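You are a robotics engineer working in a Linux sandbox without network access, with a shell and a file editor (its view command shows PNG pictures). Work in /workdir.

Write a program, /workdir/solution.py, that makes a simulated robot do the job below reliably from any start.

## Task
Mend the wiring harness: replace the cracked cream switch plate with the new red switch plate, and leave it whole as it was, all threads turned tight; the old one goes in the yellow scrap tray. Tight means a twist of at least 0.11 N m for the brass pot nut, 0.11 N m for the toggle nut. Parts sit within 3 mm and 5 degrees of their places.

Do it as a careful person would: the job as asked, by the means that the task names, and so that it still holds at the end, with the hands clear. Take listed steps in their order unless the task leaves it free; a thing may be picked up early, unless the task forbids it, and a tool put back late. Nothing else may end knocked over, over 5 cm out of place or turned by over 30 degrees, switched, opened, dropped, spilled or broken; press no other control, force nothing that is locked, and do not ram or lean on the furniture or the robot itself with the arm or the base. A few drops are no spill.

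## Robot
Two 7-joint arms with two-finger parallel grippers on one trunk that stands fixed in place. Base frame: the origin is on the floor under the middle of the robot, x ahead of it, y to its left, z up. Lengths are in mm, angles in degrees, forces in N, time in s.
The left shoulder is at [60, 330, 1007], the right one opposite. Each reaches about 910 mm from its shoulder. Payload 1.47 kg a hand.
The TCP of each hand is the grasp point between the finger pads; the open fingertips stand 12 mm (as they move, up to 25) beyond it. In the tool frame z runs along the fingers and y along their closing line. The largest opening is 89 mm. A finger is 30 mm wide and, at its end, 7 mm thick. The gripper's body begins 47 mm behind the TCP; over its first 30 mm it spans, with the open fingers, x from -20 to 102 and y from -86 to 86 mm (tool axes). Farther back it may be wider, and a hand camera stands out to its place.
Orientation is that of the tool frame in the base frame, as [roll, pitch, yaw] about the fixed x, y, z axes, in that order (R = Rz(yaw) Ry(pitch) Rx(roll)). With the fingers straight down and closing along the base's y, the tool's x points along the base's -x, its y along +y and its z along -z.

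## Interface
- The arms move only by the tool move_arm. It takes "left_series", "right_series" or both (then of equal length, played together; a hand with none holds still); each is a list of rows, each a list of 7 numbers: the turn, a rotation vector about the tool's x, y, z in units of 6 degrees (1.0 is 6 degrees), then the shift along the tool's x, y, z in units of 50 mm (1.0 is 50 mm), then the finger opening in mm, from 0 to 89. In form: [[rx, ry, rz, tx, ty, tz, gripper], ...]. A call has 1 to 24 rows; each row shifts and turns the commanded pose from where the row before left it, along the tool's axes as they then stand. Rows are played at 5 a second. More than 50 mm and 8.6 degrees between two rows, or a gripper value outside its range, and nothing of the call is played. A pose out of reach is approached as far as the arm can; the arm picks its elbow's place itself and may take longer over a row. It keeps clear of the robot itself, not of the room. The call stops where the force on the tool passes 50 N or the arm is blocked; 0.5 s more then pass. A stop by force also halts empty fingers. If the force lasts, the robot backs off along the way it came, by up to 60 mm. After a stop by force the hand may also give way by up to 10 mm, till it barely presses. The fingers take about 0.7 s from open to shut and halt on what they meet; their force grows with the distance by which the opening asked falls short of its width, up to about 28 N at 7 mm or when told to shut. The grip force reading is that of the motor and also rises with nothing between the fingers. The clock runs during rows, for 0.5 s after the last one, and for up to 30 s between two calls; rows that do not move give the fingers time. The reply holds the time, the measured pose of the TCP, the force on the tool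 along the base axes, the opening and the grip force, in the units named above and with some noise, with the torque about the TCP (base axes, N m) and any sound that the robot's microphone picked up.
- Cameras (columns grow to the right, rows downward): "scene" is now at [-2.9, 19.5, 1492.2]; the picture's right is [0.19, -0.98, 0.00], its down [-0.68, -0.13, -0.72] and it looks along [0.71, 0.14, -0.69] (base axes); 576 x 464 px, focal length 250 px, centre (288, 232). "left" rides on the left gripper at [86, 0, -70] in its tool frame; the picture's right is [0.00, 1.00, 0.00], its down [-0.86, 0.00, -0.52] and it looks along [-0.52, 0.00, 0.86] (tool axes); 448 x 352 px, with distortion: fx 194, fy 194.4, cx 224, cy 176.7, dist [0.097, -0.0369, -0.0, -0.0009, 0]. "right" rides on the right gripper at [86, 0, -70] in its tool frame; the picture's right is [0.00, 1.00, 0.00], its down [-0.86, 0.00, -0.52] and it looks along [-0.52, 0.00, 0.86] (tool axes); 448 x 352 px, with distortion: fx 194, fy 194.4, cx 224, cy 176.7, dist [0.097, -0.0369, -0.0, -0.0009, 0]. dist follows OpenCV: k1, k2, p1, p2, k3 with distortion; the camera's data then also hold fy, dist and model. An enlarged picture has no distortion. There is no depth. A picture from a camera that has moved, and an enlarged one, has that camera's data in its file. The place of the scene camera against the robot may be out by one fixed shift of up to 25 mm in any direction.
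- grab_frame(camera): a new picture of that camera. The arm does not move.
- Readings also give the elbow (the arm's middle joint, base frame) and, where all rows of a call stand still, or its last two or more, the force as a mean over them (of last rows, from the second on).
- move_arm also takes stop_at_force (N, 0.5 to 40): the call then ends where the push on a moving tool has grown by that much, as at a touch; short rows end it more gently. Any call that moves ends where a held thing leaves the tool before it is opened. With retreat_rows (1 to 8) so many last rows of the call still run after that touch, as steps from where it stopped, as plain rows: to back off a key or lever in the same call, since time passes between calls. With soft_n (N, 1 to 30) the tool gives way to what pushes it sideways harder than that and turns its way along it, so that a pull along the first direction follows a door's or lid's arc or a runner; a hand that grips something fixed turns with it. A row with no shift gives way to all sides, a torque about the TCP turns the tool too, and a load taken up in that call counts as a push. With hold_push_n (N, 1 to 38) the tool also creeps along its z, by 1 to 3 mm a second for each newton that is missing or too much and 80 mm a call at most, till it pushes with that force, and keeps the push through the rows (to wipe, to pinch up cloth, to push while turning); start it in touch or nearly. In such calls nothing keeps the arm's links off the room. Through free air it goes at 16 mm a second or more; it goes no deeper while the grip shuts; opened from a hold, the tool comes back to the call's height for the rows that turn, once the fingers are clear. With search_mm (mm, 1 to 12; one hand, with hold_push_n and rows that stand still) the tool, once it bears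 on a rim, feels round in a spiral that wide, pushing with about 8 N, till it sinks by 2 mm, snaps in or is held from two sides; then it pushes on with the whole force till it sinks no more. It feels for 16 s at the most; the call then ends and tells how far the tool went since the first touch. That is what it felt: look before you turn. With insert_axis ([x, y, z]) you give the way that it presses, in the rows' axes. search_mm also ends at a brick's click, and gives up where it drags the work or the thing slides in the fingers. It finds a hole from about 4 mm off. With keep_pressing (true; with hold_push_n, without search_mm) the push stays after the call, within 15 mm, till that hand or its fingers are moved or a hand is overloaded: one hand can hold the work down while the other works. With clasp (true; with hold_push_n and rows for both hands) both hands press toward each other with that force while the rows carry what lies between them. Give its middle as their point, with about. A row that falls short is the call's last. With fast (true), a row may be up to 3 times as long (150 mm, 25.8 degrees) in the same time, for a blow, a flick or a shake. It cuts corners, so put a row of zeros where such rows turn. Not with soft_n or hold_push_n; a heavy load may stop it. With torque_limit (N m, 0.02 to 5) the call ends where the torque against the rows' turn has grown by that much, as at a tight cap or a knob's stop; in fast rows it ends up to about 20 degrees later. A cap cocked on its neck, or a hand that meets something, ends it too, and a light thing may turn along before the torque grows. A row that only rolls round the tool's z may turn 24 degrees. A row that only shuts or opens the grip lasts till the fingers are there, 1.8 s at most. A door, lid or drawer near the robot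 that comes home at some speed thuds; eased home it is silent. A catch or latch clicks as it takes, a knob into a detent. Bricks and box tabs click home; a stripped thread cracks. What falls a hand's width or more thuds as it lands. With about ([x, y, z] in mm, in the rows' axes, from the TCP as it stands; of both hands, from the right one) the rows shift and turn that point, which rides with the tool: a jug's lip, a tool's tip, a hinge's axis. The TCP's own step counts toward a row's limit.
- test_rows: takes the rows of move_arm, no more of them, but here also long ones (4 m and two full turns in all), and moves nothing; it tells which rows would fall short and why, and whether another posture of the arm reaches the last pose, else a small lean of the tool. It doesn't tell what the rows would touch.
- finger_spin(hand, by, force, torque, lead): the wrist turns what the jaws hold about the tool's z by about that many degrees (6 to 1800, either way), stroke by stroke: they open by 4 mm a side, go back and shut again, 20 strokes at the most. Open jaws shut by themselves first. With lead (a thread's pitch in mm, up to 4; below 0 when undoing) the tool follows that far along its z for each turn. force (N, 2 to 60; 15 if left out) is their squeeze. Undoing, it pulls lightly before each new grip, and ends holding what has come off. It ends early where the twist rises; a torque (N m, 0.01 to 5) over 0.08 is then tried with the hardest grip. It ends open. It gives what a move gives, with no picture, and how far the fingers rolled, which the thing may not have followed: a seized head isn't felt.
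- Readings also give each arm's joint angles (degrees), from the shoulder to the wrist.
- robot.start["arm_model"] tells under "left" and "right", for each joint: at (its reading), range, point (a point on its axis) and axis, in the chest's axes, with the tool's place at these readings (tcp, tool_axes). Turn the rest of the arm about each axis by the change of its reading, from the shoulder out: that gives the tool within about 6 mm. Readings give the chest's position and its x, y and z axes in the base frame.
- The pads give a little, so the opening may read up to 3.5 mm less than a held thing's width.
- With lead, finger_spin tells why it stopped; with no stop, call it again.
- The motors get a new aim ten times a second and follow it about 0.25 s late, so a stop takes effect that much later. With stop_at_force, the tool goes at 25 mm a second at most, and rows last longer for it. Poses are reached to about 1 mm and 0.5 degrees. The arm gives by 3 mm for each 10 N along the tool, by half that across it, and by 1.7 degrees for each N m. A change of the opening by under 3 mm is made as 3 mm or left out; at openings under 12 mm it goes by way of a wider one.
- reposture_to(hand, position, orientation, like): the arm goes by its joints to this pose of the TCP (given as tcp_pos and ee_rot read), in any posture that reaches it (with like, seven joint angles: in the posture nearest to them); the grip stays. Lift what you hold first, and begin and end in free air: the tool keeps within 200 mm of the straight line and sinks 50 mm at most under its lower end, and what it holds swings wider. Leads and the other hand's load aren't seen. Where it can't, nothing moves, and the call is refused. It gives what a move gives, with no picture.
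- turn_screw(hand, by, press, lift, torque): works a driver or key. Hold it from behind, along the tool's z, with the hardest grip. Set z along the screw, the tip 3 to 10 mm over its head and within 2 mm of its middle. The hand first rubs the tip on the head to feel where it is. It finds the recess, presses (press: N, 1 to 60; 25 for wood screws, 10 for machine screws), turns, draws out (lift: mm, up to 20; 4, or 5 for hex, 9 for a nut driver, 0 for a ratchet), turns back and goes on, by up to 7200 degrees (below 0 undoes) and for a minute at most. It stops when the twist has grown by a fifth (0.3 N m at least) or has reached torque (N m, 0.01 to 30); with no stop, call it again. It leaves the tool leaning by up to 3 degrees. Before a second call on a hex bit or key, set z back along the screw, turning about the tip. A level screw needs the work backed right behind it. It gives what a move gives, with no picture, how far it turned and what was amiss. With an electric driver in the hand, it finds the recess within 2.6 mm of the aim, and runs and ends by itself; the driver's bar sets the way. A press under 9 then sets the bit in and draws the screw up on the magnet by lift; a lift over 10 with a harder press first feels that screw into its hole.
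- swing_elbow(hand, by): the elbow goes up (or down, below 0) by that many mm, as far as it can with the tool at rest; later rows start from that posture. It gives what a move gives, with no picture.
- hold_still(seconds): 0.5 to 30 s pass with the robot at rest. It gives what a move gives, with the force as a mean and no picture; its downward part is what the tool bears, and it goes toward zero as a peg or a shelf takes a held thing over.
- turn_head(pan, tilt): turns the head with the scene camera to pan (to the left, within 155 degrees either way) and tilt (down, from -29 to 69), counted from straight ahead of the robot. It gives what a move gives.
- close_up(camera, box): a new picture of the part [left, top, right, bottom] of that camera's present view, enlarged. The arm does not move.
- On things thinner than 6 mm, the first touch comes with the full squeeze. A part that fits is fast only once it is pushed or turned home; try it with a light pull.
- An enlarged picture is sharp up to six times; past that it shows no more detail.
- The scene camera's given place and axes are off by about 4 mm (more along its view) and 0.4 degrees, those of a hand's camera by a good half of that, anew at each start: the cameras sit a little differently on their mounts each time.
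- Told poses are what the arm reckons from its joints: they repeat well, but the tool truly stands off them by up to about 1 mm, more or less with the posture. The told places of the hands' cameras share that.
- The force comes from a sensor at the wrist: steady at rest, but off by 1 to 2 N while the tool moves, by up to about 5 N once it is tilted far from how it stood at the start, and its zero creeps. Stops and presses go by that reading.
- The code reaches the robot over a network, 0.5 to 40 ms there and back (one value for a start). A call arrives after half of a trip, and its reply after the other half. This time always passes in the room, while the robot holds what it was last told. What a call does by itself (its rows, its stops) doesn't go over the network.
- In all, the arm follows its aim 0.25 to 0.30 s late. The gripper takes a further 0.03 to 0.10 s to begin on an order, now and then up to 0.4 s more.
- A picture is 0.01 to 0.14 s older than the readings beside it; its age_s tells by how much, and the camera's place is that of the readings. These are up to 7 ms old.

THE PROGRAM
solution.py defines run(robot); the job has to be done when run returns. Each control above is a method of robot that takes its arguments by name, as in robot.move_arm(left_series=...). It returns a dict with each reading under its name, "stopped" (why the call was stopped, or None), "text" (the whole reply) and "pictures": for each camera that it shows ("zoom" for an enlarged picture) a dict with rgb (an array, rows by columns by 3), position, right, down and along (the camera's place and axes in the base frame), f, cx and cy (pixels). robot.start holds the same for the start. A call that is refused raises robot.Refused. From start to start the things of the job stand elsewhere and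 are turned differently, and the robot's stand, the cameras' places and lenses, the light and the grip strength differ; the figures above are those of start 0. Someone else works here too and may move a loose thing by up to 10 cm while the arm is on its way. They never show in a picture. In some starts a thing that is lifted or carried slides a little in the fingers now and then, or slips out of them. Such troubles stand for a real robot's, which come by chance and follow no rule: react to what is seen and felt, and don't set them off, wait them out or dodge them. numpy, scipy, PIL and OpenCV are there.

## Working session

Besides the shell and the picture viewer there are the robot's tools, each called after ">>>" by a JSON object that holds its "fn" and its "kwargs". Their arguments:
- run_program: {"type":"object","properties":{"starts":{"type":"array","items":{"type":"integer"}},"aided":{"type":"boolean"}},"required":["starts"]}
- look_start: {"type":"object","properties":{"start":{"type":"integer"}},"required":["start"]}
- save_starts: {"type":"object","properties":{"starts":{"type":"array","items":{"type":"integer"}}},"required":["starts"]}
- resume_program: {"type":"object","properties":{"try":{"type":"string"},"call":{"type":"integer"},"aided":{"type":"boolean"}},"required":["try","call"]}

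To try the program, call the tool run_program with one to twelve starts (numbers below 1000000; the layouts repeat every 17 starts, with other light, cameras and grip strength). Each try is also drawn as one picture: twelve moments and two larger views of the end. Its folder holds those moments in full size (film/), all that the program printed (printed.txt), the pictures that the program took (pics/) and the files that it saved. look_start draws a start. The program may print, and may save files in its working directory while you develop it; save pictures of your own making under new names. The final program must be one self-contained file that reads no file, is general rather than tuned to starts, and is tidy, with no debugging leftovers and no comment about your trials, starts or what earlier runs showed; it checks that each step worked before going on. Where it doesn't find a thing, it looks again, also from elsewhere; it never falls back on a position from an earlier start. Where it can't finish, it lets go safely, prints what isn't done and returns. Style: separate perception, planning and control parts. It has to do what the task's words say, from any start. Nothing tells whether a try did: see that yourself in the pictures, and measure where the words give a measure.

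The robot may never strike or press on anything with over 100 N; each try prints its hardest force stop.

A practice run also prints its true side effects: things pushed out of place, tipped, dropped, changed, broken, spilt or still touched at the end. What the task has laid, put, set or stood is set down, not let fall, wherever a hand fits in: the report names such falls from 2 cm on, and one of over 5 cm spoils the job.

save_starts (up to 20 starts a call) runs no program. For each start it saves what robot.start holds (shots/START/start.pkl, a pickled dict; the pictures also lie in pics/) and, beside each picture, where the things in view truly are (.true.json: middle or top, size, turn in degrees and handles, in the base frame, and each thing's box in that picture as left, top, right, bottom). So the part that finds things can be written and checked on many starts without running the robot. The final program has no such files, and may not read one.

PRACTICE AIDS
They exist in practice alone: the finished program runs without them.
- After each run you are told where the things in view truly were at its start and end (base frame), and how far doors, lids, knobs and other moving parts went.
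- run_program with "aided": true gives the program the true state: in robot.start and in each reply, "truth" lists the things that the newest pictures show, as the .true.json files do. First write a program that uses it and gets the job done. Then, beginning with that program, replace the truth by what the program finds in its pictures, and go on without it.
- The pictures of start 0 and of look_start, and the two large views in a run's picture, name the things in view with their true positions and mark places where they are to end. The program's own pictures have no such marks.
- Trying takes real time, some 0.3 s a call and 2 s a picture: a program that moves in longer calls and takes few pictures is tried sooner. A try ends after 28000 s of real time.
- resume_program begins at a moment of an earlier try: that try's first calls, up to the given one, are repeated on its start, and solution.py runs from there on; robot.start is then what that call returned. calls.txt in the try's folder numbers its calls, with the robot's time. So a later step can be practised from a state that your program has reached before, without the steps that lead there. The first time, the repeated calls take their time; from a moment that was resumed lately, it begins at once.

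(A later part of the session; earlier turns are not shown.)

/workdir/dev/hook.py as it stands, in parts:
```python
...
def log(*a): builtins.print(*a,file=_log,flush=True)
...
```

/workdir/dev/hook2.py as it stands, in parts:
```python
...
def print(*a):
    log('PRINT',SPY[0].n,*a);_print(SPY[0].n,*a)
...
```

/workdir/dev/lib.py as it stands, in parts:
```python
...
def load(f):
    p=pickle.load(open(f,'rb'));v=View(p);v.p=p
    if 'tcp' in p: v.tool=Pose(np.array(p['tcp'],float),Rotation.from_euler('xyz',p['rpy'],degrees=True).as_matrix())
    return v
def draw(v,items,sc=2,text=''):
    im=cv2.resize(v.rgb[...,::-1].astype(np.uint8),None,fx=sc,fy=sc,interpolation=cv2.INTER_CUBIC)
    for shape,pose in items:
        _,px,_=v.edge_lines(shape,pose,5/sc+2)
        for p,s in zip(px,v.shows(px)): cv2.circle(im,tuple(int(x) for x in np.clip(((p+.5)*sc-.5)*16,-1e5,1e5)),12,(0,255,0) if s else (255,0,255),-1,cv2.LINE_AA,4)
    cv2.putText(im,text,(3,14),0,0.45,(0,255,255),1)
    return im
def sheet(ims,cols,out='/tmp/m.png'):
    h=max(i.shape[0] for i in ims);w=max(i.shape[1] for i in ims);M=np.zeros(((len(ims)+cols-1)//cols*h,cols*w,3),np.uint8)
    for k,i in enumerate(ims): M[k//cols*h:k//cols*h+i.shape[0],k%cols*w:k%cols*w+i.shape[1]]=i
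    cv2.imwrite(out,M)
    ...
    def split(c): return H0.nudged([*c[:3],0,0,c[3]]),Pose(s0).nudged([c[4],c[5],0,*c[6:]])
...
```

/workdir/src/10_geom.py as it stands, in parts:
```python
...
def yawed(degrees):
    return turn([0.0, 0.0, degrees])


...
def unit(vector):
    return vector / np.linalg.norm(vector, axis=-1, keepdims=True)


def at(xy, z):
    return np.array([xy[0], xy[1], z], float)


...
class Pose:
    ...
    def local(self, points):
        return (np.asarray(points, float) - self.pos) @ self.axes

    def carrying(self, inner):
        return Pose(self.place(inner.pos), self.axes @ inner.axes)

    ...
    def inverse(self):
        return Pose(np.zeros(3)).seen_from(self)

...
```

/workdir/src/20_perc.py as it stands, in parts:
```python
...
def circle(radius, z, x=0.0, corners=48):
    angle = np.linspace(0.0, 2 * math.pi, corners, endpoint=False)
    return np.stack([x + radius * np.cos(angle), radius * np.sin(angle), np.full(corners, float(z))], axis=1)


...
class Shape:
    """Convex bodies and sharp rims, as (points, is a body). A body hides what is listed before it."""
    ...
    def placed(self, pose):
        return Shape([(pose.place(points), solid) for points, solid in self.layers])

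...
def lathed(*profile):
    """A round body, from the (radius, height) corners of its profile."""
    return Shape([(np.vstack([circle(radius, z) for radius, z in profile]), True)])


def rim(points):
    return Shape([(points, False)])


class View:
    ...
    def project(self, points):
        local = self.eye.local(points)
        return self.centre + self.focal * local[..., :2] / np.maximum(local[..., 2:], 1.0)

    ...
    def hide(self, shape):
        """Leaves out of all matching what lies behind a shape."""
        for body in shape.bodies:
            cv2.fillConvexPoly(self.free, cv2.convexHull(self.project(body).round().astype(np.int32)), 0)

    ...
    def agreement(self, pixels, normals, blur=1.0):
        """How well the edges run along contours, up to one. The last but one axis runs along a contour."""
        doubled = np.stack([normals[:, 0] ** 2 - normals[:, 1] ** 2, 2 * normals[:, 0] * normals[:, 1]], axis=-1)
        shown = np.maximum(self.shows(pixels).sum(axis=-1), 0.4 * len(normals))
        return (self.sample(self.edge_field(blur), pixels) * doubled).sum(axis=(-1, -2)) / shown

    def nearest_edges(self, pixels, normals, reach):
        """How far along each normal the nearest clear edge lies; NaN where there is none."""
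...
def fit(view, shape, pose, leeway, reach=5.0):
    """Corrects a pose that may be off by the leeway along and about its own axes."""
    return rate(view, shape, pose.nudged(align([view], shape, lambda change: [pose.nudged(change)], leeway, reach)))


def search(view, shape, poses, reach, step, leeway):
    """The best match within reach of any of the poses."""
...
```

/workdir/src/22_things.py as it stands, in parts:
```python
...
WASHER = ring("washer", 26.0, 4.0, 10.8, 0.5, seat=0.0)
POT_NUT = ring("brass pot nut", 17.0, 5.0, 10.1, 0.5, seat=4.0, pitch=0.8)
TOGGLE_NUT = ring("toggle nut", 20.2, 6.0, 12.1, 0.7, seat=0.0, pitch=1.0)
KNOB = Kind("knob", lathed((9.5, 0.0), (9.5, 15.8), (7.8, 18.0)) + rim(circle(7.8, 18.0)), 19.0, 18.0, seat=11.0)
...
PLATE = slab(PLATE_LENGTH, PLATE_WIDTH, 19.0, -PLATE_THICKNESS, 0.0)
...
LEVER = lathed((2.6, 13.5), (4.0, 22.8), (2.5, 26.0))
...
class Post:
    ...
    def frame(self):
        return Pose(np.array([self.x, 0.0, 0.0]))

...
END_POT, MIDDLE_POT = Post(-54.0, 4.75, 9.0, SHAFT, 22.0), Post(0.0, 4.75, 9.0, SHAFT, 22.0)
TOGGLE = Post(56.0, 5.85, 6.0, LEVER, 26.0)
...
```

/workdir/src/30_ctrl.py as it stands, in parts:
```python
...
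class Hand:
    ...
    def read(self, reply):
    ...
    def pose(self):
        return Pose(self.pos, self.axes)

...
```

View /tmp/m.png

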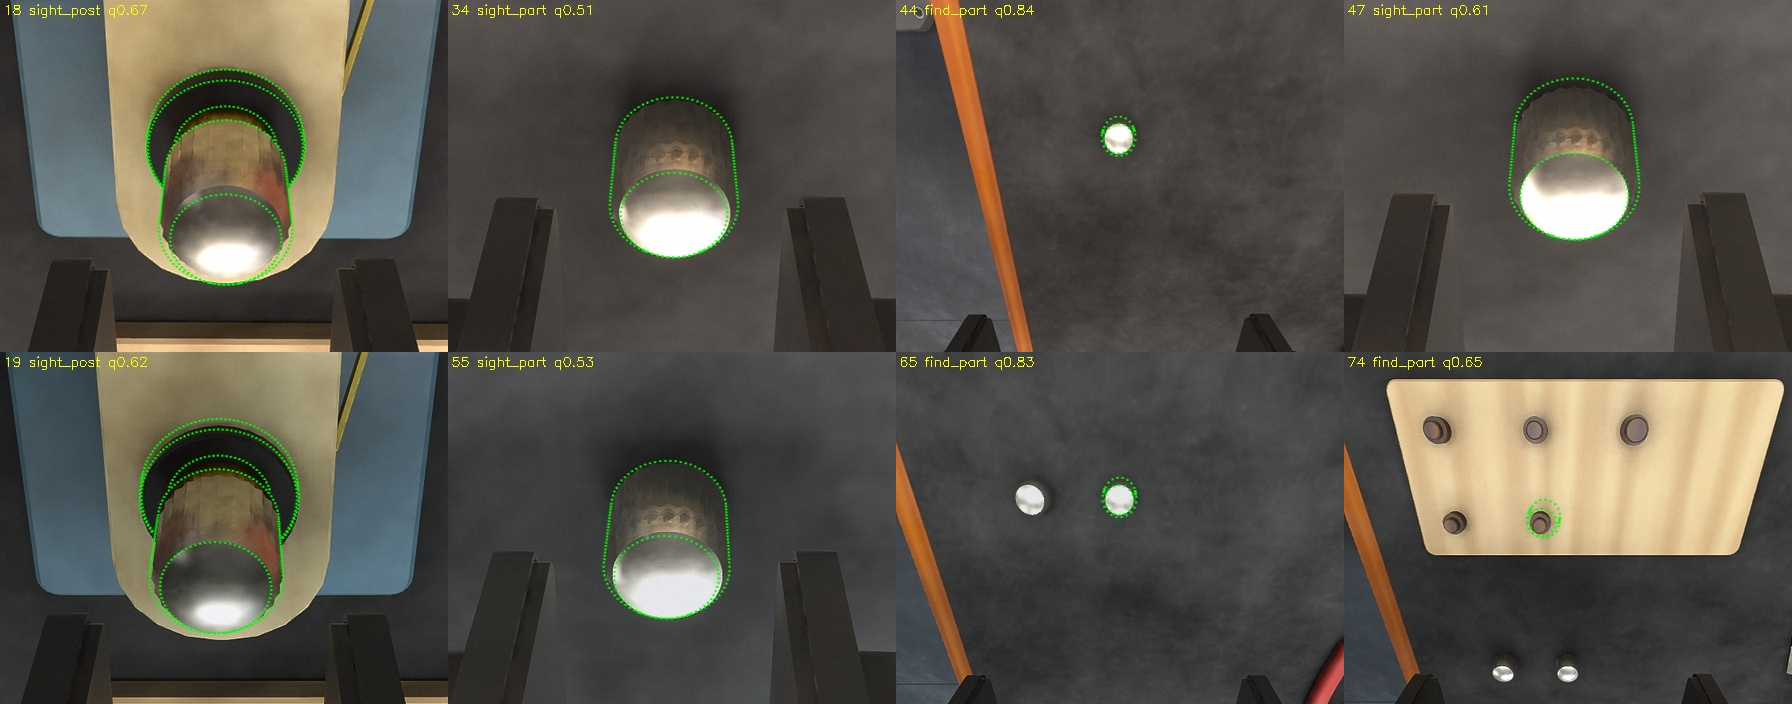

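View /tmp/n.png

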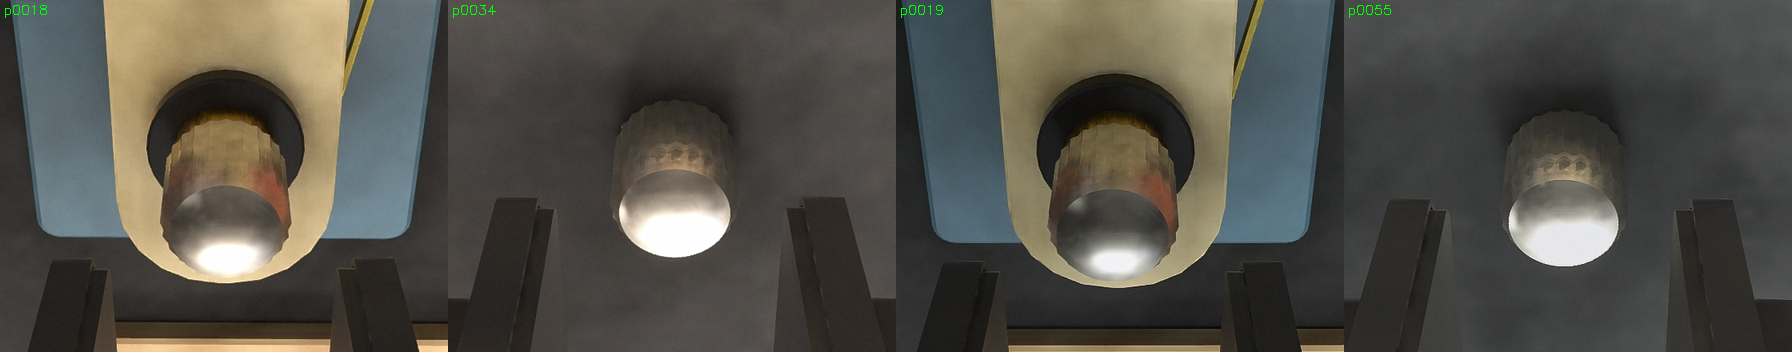

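```bash
cd /workdir && cat >> dev/lib.py <<'E'
import re,os
def loadc(d,n):
    v=load('%s/p%04d.pkl'%(d,n));e=pickle.load(open('%s/e%04d.pkl'%(d,n),'rb'))
    v.eye=Pose(*e['eye'])
    if e['tool']: v.tool=Pose(*e['tool'])
    v.free=np.unpackbits(e['free'])[:v.free.size].reshape(v.free.shape)
    v.n=n;v.d=d
    return v
def sees(d,who):
    out=[];n=None
    for ln in open(d+'/log.txt'):
        m=re.match(r'(\d+) pic',ln)
        if m: n=int(m[1])
        m=re.match(r'  SEE (\w+) (\w+) \[([^\]]*)\] yaw (\S+) \[([^\]]*)\] q(\S+)',ln)
        if m and m[1]==who: out.append((n,np.array(m[3].split(),float),float(m[4]),float(m[6])))
    return out
def truth_near(v,p,r=12):
    c=[t for t in v.p['truth'] or [] if 'centre' in t and np.linalg.norm(np.array(t['centre'][:2])-p[:2])<r and any(k in t['name'] for k in('knob','nut','washer'))]
    return c
E
cat > /tmp/a.py <<'E'
exec(open('/workdir/dev/lib.py').read())
K={'dome knob':KNOB,'pot nut':POT_NUT,'toggle nut':TOGGLE_NUT,'dress washer':WASHER}
for s in (4,6,9,12):
    d='runs/023_start%d'%s
    for n,p,yaw,q in sees(d,'sight_part'):
        v=loadc(d,n);t=truth_near(v,p)
        if not t: continue
        t=t[0];k=[k for nm,k in K.items() if nm in t['name']][0]
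        c=np.array(t['centre'],float)
        if k is KNOB: sh=rim(circle(7.9,18))
        else: sh=k.shape
        m=search(v,sh,[Pose(at(c,900))],5,0.7,[2,2,0,0,0,0])
        m2=fit(v,sh,m.pose,[2,2,3,0,0,0])
        print(s,n,t['name'],c,t['size'],'fixed',m.pose.pos[:2]-c[:2],'%.2f'%m.quality,'free',m2.pose.pos-at(c,900),'%.2f'%m2.quality)
E
python3 /tmp/a.py
```

```text
4 35 dome knob [ 491. -378.  909.] [19.0, 19.0, 18.0] fixed [0.56 1.76] 0.95 free [0.56 1.77 0.02] 0.95
4 55 dome knob [ 542. -378.  909.] [19.0, 19.0, 18.0] fixed [0.36 1.76] 0.92 free [ 0.36  1.63 -0.16] 0.92
4 61 dome knob [ 542. -378.  909.] [19.0, 19.0, 18.0] fixed [0.36 1.86] 0.94 free [ 0.35  1.67 -0.24] 0.94
4 68 dome knob [ 542. -378.  909.] [19.0, 19.0, 18.0] fixed [0.57 2.01] 0.93 free [ 0.56  1.77 -0.31] 0.94
6 34 dome knob [ 647. -375.  909.] [19.0, 19.0, 18.0] fixed [-0.33  0.95] 0.94 free [-0.33  0.94 -0.  ] 0.94
6 40 dome knob [ 647. -375.  909.] [19.0, 19.0, 18.0] fixed [-0.05  0.94] 0.94 free [-0.05  1.03  0.11] 0.95
6 47 dome knob [ 647. -375.  909.] [19.0, 19.0, 18.0] fixed [-0.27  1.07] 0.95 free [-0.27  1.23  0.21] 0.95
6 62 dome knob [ 647. -377.  909.] [19.0, 19.0, 18.0] fixed [-0.72  0.38] 0.95 free [-0.72  0.54  0.2 ] 0.95
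6 68 dome knob [ 647. -377.  909.] [19.0, 19.0, 18.0] fixed [-0.76  0.74] 0.95 free [-0.76  0.7  -0.06] 0.95
6 75 dome knob [ 647. -377.  909.] [19.0, 19.0, 18.0] fixed [-0.89  0.52] 0.95 free [-0.89  0.7   0.23] 0.95
6 90 dome knob [ 647. -376.  909.] [19.0, 19.0, 18.0] fixed [-0.56  0.66] 0.95 free [-0.57  0.91  0.31] 0.95
6 96 dome knob [ 647. -376.  909.] [19.0, 19.0, 18.0] fixed [-0.98  0.67] 0.95 free [-0.98  0.85  0.23] 0.95
6 111 dome knob [ 647. -374.  909.] [19.0, 19.0, 18.0] fixed [-0.6   0.57] 0.91 free [-0.6   0.77  0.26] 0.91
6 117 dome knob [ 647. -374.  909.] [19.0, 19.0, 18.0] fixed [-0.7   0.47] 0.93 free [-0.71  0.74  0.35] 0.93
6 124 dome knob [ 647. -374.  909.] [19.0, 19.0, 18.0] fixed [-0.65  0.45] 0.95 free [-0.66  0.61  0.2 ] 0.95
6 140 dome knob [ 647. -377.  909.] [19.0, 19.0, 18.0] fixed [-0.76  1.04] 0.93 free [-0.76  1.03 -0.01] 0.93
9 33 dome knob [ 642. -321.  909.] [19.0, 19.0, 18.0] fixed [0.35 1.09] 0.94 free [ 0.35  1.06 -0.04] 0.94
9 52 dome knob [ 694. -320.  909.] [19.0, 19.0, 18.0] fixed [0.25 0.84] 0.93 free [ 0.25  0.56 -0.32] 0.94
9 118 brass pot nut [ 643. -374.  902.] [17.0, 17.0, 5.0] fixed [-0.46 -0.96] 0.88 free [-0.34 -2.3  -2.04] 0.89
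9 184 brass pot nut [ 694. -374.  902.] [17.0, 17.0, 5.0] fixed [ 0.24 -0.9 ] 0.87 free [ 0.28 -2.2  -1.69] 0.88
12 34 dome knob [ 540. -333.  909.] [19.0, 19.0, 18.0] fixed [0.57 0.02] 0.93 free [ 0.57 -0.01 -0.05] 0.93
12 54 dome knob [ 594. -332.  909.] [19.0, 19.0, 18.0] fixed [0.32 0.04] 0.92 free [ 0.33 -0.02 -0.08] 0.92
12 118 brass pot nut [ 644. -332.  902.] [17.0, 17.0, 5.0] fixed [ 0.89 -0.9 ] 0.87 free [ 0.98 -2.44 -2.01] 0.89
12 180 brass pot nut [ 567. -378.  902.] [17.0, 17.0, 5.0] fixed [ 0.29 -0.63] 0.86 free [ 0.38 -2.18 -2.03] 0.87
12 242 toggle nut [ 618. -377.  903.] [20.0, 20.0, 6.0] fixed [ 0.53 -1.16] 0.90 free [ 0.55 -2.06 -1.2 ] 0.92
12 264 black dress washer [ 507. -296.  902.] [26.0, 26.0, 4.0] fixed [ 0.   -0.11] 0.75 free [ 0.3  -2.08 -2.53] 0.82
12 286 black dress washer [ 696. -326.  902.] [26.0, 26.0, 4.0] fixed [ 0.23 -0.27] 0.73 free [ 0.3  -2.09 -2.52] 0.77
12 355 black dress washer [ 507. -296.  902.] [26.0, 26.0, 4.0] fixed [ 0.36 -0.35] 0.75 free [ 0.41 -2.12 -2.38] 0.80
12 365 black dress washer [ 507. -296.  902.] [26.0, 26.0, 4.0] fixed [ 0.39 -0.37] 0.77 free [ 0.42 -2.04 -2.24] 0.79
12 389 black dress washer [ 696. -326.  902.] [26.0, 26.0, 4.0] fixed [ 0.41 -0.31] 0.76 free [ 0.46 -2.04 -2.38] 0.79
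12 406 black dress washer [ 693. -269.  902.] [26.0, 26.0, 4.0] fixed [ 1.12 -1.04] 0.76 free [ 1.14 -2.61 -1.98] 0.78
12 430 brass pot nut [ 644. -332.  902.] [17.0, 17.0, 5.0] fixed [ 1.23 -1.02] 0.85 free [ 1.3  -2.41 -2.16] 0.87
12 440 brass pot nut [ 644. -332.  902.] [17.0, 17.0, 5.0] fixed [ 0.94 -1.  ] 0.84 free [ 1.15 -2.66 -2.44] 0.87
12 450 brass pot nut [ 644. -332.  902.] [17.0, 17.0, 5.0] fixed [ 1.09 -0.79] 0.87 free [ 1.22 -2.36 -2.06] 0.88
12 469 brass pot nut [ 622. -272.  902.] [17.0, 17.0, 5.0] fixed [ 1.02 -0.65] 0.86 free [ 1.14 -2.27 -2.16] 0.88
12 1309 brass pot nut [ 567. -378.  902.] [17.0, 17.0, 5.0] fixed [ 0.39 -0.26] 0.84 free [ 0.47 -1.83 -2.04] 0.86
12 2555 toggle nut [ 618. -377.  903.] [20.0, 20.0, 6.0] fixed [ 0.41 -1.24] 0.89 free [ 0.4  -2.17 -1.22] 0.92
12 3070 dome knob [ 540. -333.  909.] [19.0, 19.0, 18.0] fixed [0.58 0.23] 0.92 free [ 0.59 -0.01 -0.29] 0.93
12 3105 dome knob [ 594. -332.  909.] [19.0, 19.0, 18.0] fixed [0.37 0.26] 0.89 free [ 0.38 -0.03 -0.36] 0.90
12 3115 dome knob [ 594. -332.  909.] [19.0, 19.0, 18.0] fixed [0.17 0.38] 0.86 free [ 0.18 -0.09 -0.58] 0.86
12 3124 dome knob [ 594. -332.  909.] [19.0, 19.0, 18.0] fixed [0.4  0.44] 0.88 free [ 0.41  0.08 -0.46] 0.89
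12 3134 dome knob [ 594. -332.  909.] [19.0, 19.0, 18.0] fixed [0.34 0.14] 0.89 free [ 0.35 -0.06 -0.26] 0.90
12 3141 dome knob [ 594. -332.  909.] [19.0, 19.0, 18.0] fixed [0.18 0.01] 0.94 free [0.17 0.09 0.1 ] 0.94
```

```bash
cd /workdir && cat > /tmp/a.py <<'E'
exec(open('/workdir/dev/lib.py').read())
ims=[]
d='runs/023_start12'
for n,k in ((118,POT_NUT),(242,TOGGLE_NUT),(264,WASHER)):
    v=loadc(d,n);p=[x for x in sees(d,'sight_part') if x[0]==n][0][1]
    m=search(v,k.shape,[Pose(at(p,900))],5,0.7,[2,2,0,0,0,0])
    c=v.project(m.pose.pos).astype(int)*3
    for it in ([],[(k.shape,m.pose)]):
        im=draw(v,it,3);ims.append(im[c[1]-240:c[1]+300,c[0]-290:c[0]+290])
sheet(ims[::2]+ims[1::2],3)
E
python3 /tmp/a.py
```

```text
(no output)
```

View /tmp/m.png

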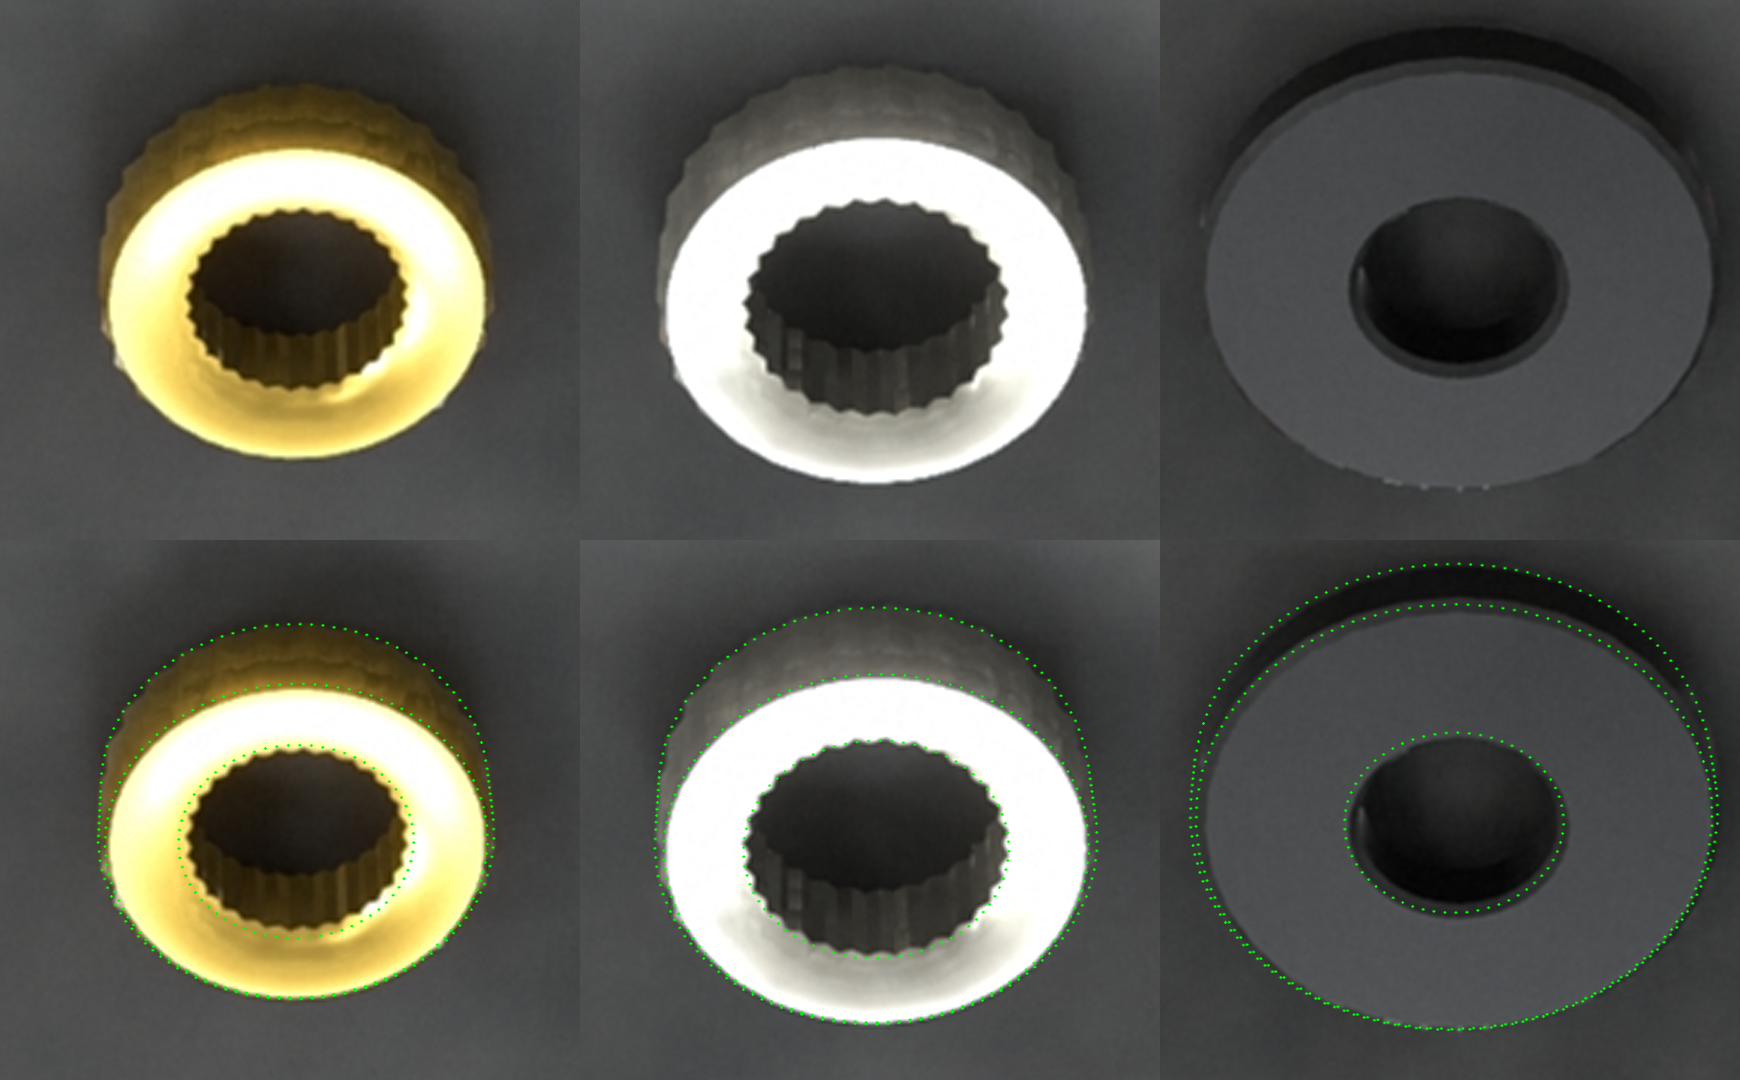

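```bash
cd /workdir && cat > /tmp/a.py <<'E'
exec(open('/workdir/dev/lib.py').read())
K={'dome knob':KNOB,'pot nut':POT_NUT,'toggle nut':TOGGLE_NUT,'dress washer':WASHER}
C={KNOB:[(7.9,18)],POT_NUT:[(8.0,5),(4.65,5)],TOGGLE_NUT:[(9.5,6),(5.85,6)],WASHER:[(12.45,4),(5.5,4),(5,3.5)]}
def fitc(v,c,r,z):
    x=np.array([c[0],c[1],r])
    for w in (5,4,2.5,2,2):
        a=np.linspace(0,2*np.pi,120,endpoint=False)
        f=lambda x:v.project(np.c_[x[0]+x[2]*np.cos(a),x[1]+x[2]*np.sin(a),np.full(120,z)])
        px=f(x);t=unit(np.roll(px,-1,0)-np.roll(px,1,0));nm=t[:,::-1]*[1,-1]
        o=v.nearest_edges(px,nm,w);ok=np.isfinite(o)
        J=np.stack([((f(x+0.01*e)-px)*nm).sum(1)/.01 for e in np.eye(3)],1)
        s=np.zeros(3)
        for _ in range(5):
            W=1/(1+((o[ok]-J[ok]@s)/(0.4*w))**2)
            s=np.linalg.lstsq(J[ok]*W[:,None],o[ok]*W,rcond=None)[0]
        x=x+s
    return x
for s in (4,6,9,12):
    d='runs/023_start%d'%s;last=None
    for n,p,yaw,q in sees(d,'sight_part'):
        v=loadc(d,n);t=truth_near(v,p)
        if not t or last==t[0]['centre']: continue
        t=t[0];last=t['centre'];k=[k for nm,k in K.items() if nm in t['name']][0]
        c=np.array(t['centre'],float)
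        m=search(v,sum((rim(circle(r,z)) for r,z in C[k][:2]),Shape()),[Pose(at(c,900))],5,0.7,[2,2,0,0,0,0])
        print(s,n,t['name'],'%.2f'%m.quality,*[fitc(v,m.pose.pos,r,900+z)-[c[0],c[1],0] for r,z in C[k]])
E
python3 /tmp/a.py
```

```text
4 35 dome knob 0.95 [0.56 1.76 7.89]
4 55 dome knob 0.92 [0.36 1.76 7.88]
6 34 dome knob 0.94 [-0.34  0.95  7.89]
6 62 dome knob 0.95 [-0.72  0.38  7.91]
6 90 dome knob 0.95 [-0.56  0.66  7.91]
6 111 dome knob 0.91 [-0.6   0.57  7.91]
6 140 dome knob 0.93 [-0.76  1.03  7.89]
9 33 dome knob 0.94 [0.35 1.09 7.88]
9 52 dome knob 0.93 [0.25 0.81 7.87]
9 118 brass pot nut 0.95 [-0.34 -0.74  8.04] [-0.32 -0.34  4.6 ]
9 184 brass pot nut 0.95 [ 0.27 -0.88  8.06] [ 0.3  -0.48  4.62]
12 34 dome knob 0.93 [0.57 0.02 7.89]
12 54 dome knob 0.92 [0.33 0.04 7.88]
12 118 brass pot nut 0.94 [ 0.92 -0.91  8.05] [ 0.92 -0.52  4.65]
12 180 brass pot nut 0.94 [ 0.31 -0.63  8.04] [ 0.31 -0.23  4.65]
12 242 toggle nut 0.94 [ 0.52 -1.08  9.55] [ 0.51 -0.69  5.89]
12 264 black dress washer 0.95 [ 0.25 -0.2  12.41] [ 0.25 -0.21  5.41] [ 0.22 -0.05  4.97]
12 286 black dress washer 0.92 [ 0.24 -0.22 12.41] [ 0.24 -0.21  5.41] [ 0.17 -0.07  4.98]
12 355 black dress washer 0.95 [ 0.36 -0.31 12.42] [ 0.36 -0.32  5.4 ] [ 0.36 -0.21  4.93]
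12 389 black dress washer 0.94 [ 0.41 -0.26 12.42] [ 0.41 -0.27  5.42] [ 0.41 -0.12  4.98]
12 406 black dress washer 0.93 [ 1.1  -1.04 12.46] [ 1.09 -1.05  5.42] [ 1.09 -0.91  4.96]
12 430 brass pot nut 0.92 [ 1.26 -0.78  8.03] [ 1.25 -0.39  4.63]
12 469 brass pot nut 0.94 [ 1.09 -0.63  8.04] [ 1.09 -0.23  4.65]
12 1309 brass pot nut 0.92 [ 0.41 -0.26  8.04] [0.41 0.13 4.64]
12 2555 toggle nut 0.93 [ 0.37 -1.17  9.55] [ 0.37 -0.78  5.89]
12 3070 dome knob 0.92 [0.58 0.22 7.87]
12 3105 dome knob 0.89 [0.37 0.26 7.86]
```

```bash
cd /workdir && sed -n '/^def fitc/,/return x$/p' /tmp/a.py >> dev/lib.py && cat > /tmp/a.py <<'E'
exec(open('/workdir/dev/lib.py').read())
ims=[]
for s in (4,6,9,12):
    d='runs/023_start%d'%s
    for n,p,yaw,q in sees(d,'sight_post')[:7]:
        ims.append(cv2.resize(cv2.imread('%s/v%04d.jpg'%(d,n)),None,fx=1,fy=1))
print(len(ims))
sheet(ims[-12:],4)
E
python3 /tmp/a.py
```

```text
15
```

View /tmp/m.png

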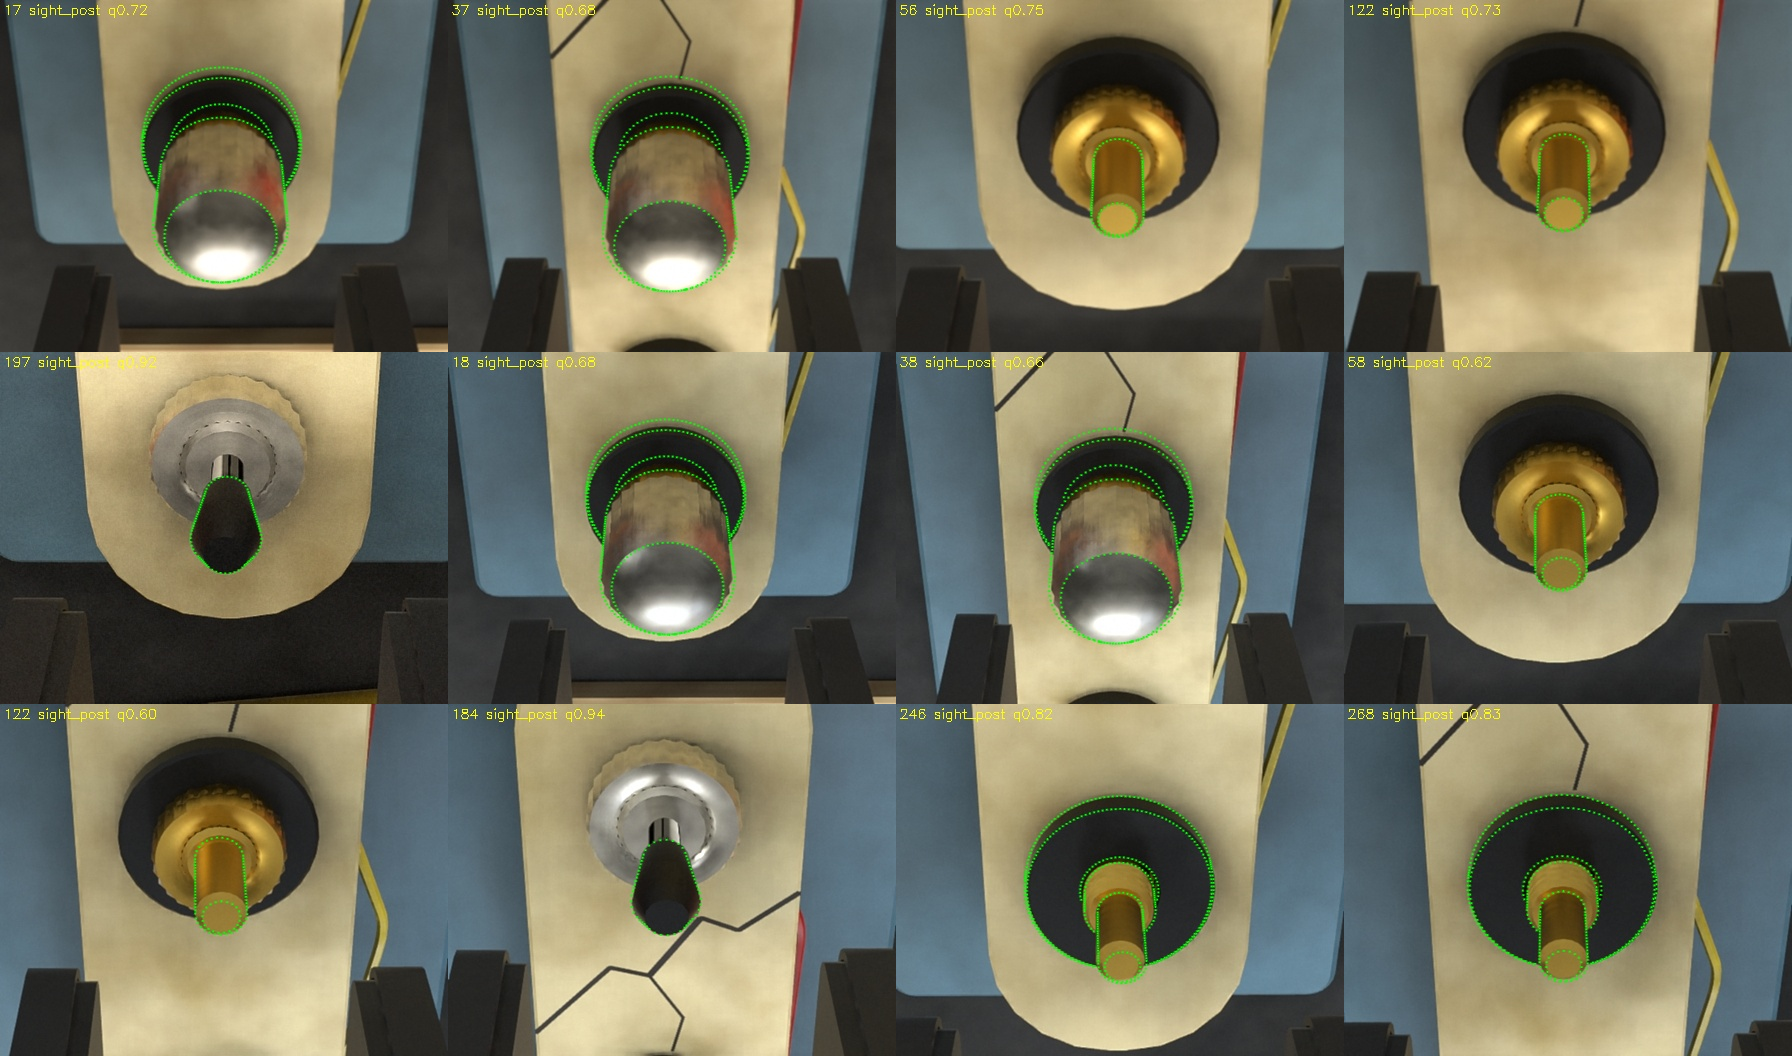

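```bash
cd /workdir && cat > /tmp/a.py <<'E'
exec(open('/workdir/dev/lib.py').read())
def fitrz(v,c,r,z,z0):
    x=np.array([r,z],float)
    for w in (4,3,2.5,2,2):
        a=np.linspace(0,2*np.pi,120,endpoint=False)
        f=lambda x:v.project(np.c_[c[0]+x[0]*np.cos(a),c[1]+x[0]*np.sin(a),np.full(120,z0+x[1])])
        px=f(x);t=unit(np.roll(px,-1,0)-np.roll(px,1,0));nm=t[:,::-1]*[1,-1]
        o=v.nearest_edges(px,nm,w);ok=np.isfinite(o)
        J=np.stack([((f(x+0.01*e)-px)*nm).sum(1)/.01 for e in np.eye(2)],1)
        s=np.zeros(2)
        for _ in range(5):
            W=1/(1+((o[ok]-J[ok]@s)/(0.4*w))**2)
            s=np.linalg.lstsq(J[ok]*W[:,None],o[ok]*W,rcond=None)[0]
        x=x+s
    return x,round(float(v.agreement(px[None],nm)[0]),2)
W=lathed((12.5,0),(12.95,.5),(12.95,3.5),(12.5,4))+rim(circle(12.42,4))
for s in (4,6,9,12):
    d='runs/023_start%d'%s
    for i,(n,p,yaw,q) in enumerate(sees(d,'sight_post')[:7]):
        v=loadc(d,n);H=Pose(p,yawed(yaw));post=[END_POT,MIDDLE_POT,END_POT,MIDDLE_POT,TOGGLE,END_POT,MIDDLE_POT][i]
        P=H.carrying(post.frame)
        m0=search(v,PLATE.placed(post.frame.inverse()),[P],2,.5,[1,1,0,0,0,0])
        if post is TOGGLE:
            c=m0.pose.pos
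            m=search(v,rim(circle(9.5,6)),[P],2,.5,[1,1,0,0,0,0]);m1=search(v,LEVER,[P],2,.5,[1,1,0,0,0,0])
            print(s,n,'toggle: nut-plate',P.local(m.pose.pos)-P.local(c),'lever-plate',P.local(m1.pose.pos)-P.local(c),fitrz(v,m.pose.pos,5.85,5.5,p[2]));continue
        sh=W+(lathed((9.4,11),(9.4,27)) if i<2 else lathed((3,9),(3,22)))
        vv=loadc(d,n);vv.hide(Shape(sh.layers[2:]).placed(P))
        m=search(vv,W,[P],2,.5,[1,1,0,0,0,0]);c=m.pose.pos
        cs=[(8,27.5)] if i<2 else [(8.04,9),(4.65,9),(3,21.2),(2.3,22)] if i<4 else [(4.75,9),(3,21.2),(2.3,22)]
        print(s,n,'%.2f'%m.quality,'washer-plate',P.local(c)-P.local(m0.pose.pos),*[fitrz(v,c,r,z,p[2]) for r,z in cs])
E
python3 /tmp/a.py | sed 's/array//g'
```

```text
4 19 0.82 washer-plate [ 0.01 -0.02  0.  ] (([ 8. , 27.3]), 0.82)
4 39 0.83 washer-plate [ 0.8  -0.01  0.  ] (([ 7.99, 27.37]), 0.85)
6 18 0.79 washer-plate [0.81 0.08 0.  ] (([ 7.92, 28.29]), 0.77)
9 17 0.83 washer-plate [ 0.67 -0.19  0.  ] (([ 7.47, 27.84]), 0.43)
9 37 0.86 washer-plate [-2.15 -0.02  0.  ] (([ 7.96, 27.41]), 0.83)
9 56 0.90 washer-plate [-0.16 -0.01  0.  ] (([8.06, 9.2 ]), 0.72) (([4.76, 9.05]), 0.5) (([ 2.99, 20.9 ]), 0.8) (([ 2.28, 21.93]), 0.89)
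9 122 0.87 washer-plate [ 0.36 -0.03  0.  ] (([8.08, 9.29]), 0.74) (([4.71, 9.  ]), 0.57) (([ 3., 21.]), 0.79) (([ 2.3 , 22.06]), 0.88)
9 197 toggle: nut-plate [-0.04 -0.01  0.  ] lever-plate [-0.36 -0.03  0.  ] (([6.13, 5.45]), 0.29)
12 18 0.80 washer-plate [ 0.72 -0.12  0.  ] (([ 7.89, 28.4 ]), 0.74)
12 38 0.77 washer-plate [-1.92  0.05  0.  ] (([ 7.89, 28.42]), 0.83)
12 58 0.82 washer-plate [-0.06 -0.01  0.  ] (([8.07, 9.23]), 0.69) (([4.78, 9.05]), 0.5) (([ 2.99, 20.83]), 0.83) (([ 2.19, 21.8 ]), 0.55)
12 122 0.83 washer-plate [-2.27 -0.02  0.  ] (([8.06, 9.23]), 0.73) (([4.77, 9.04]), 0.45) (([ 2.99, 20.82]), 0.85) (([ 2.16, 22.02]), 0.53)
12 184 toggle: nut-plate [0.37 0.   0.  ] lever-plate [0.77 0.06 0.  ] (([6.03, 5.8 ]), 0.28)
12 246 0.85 washer-plate [-0.11 -0.22  0.  ] (([4.95, 9.11]), 0.13) (([ 2.7 , 20.81]), 0.65) (([ 2.67, 20.85]), 0.65)
12 268 0.81 washer-plate [-0.95  0.02  0.  ] (([5.  , 8.32]), 0.45) (([ 2.92, 20.71]), 0.82) (([ 2.4 , 21.57]), 0.54)
```

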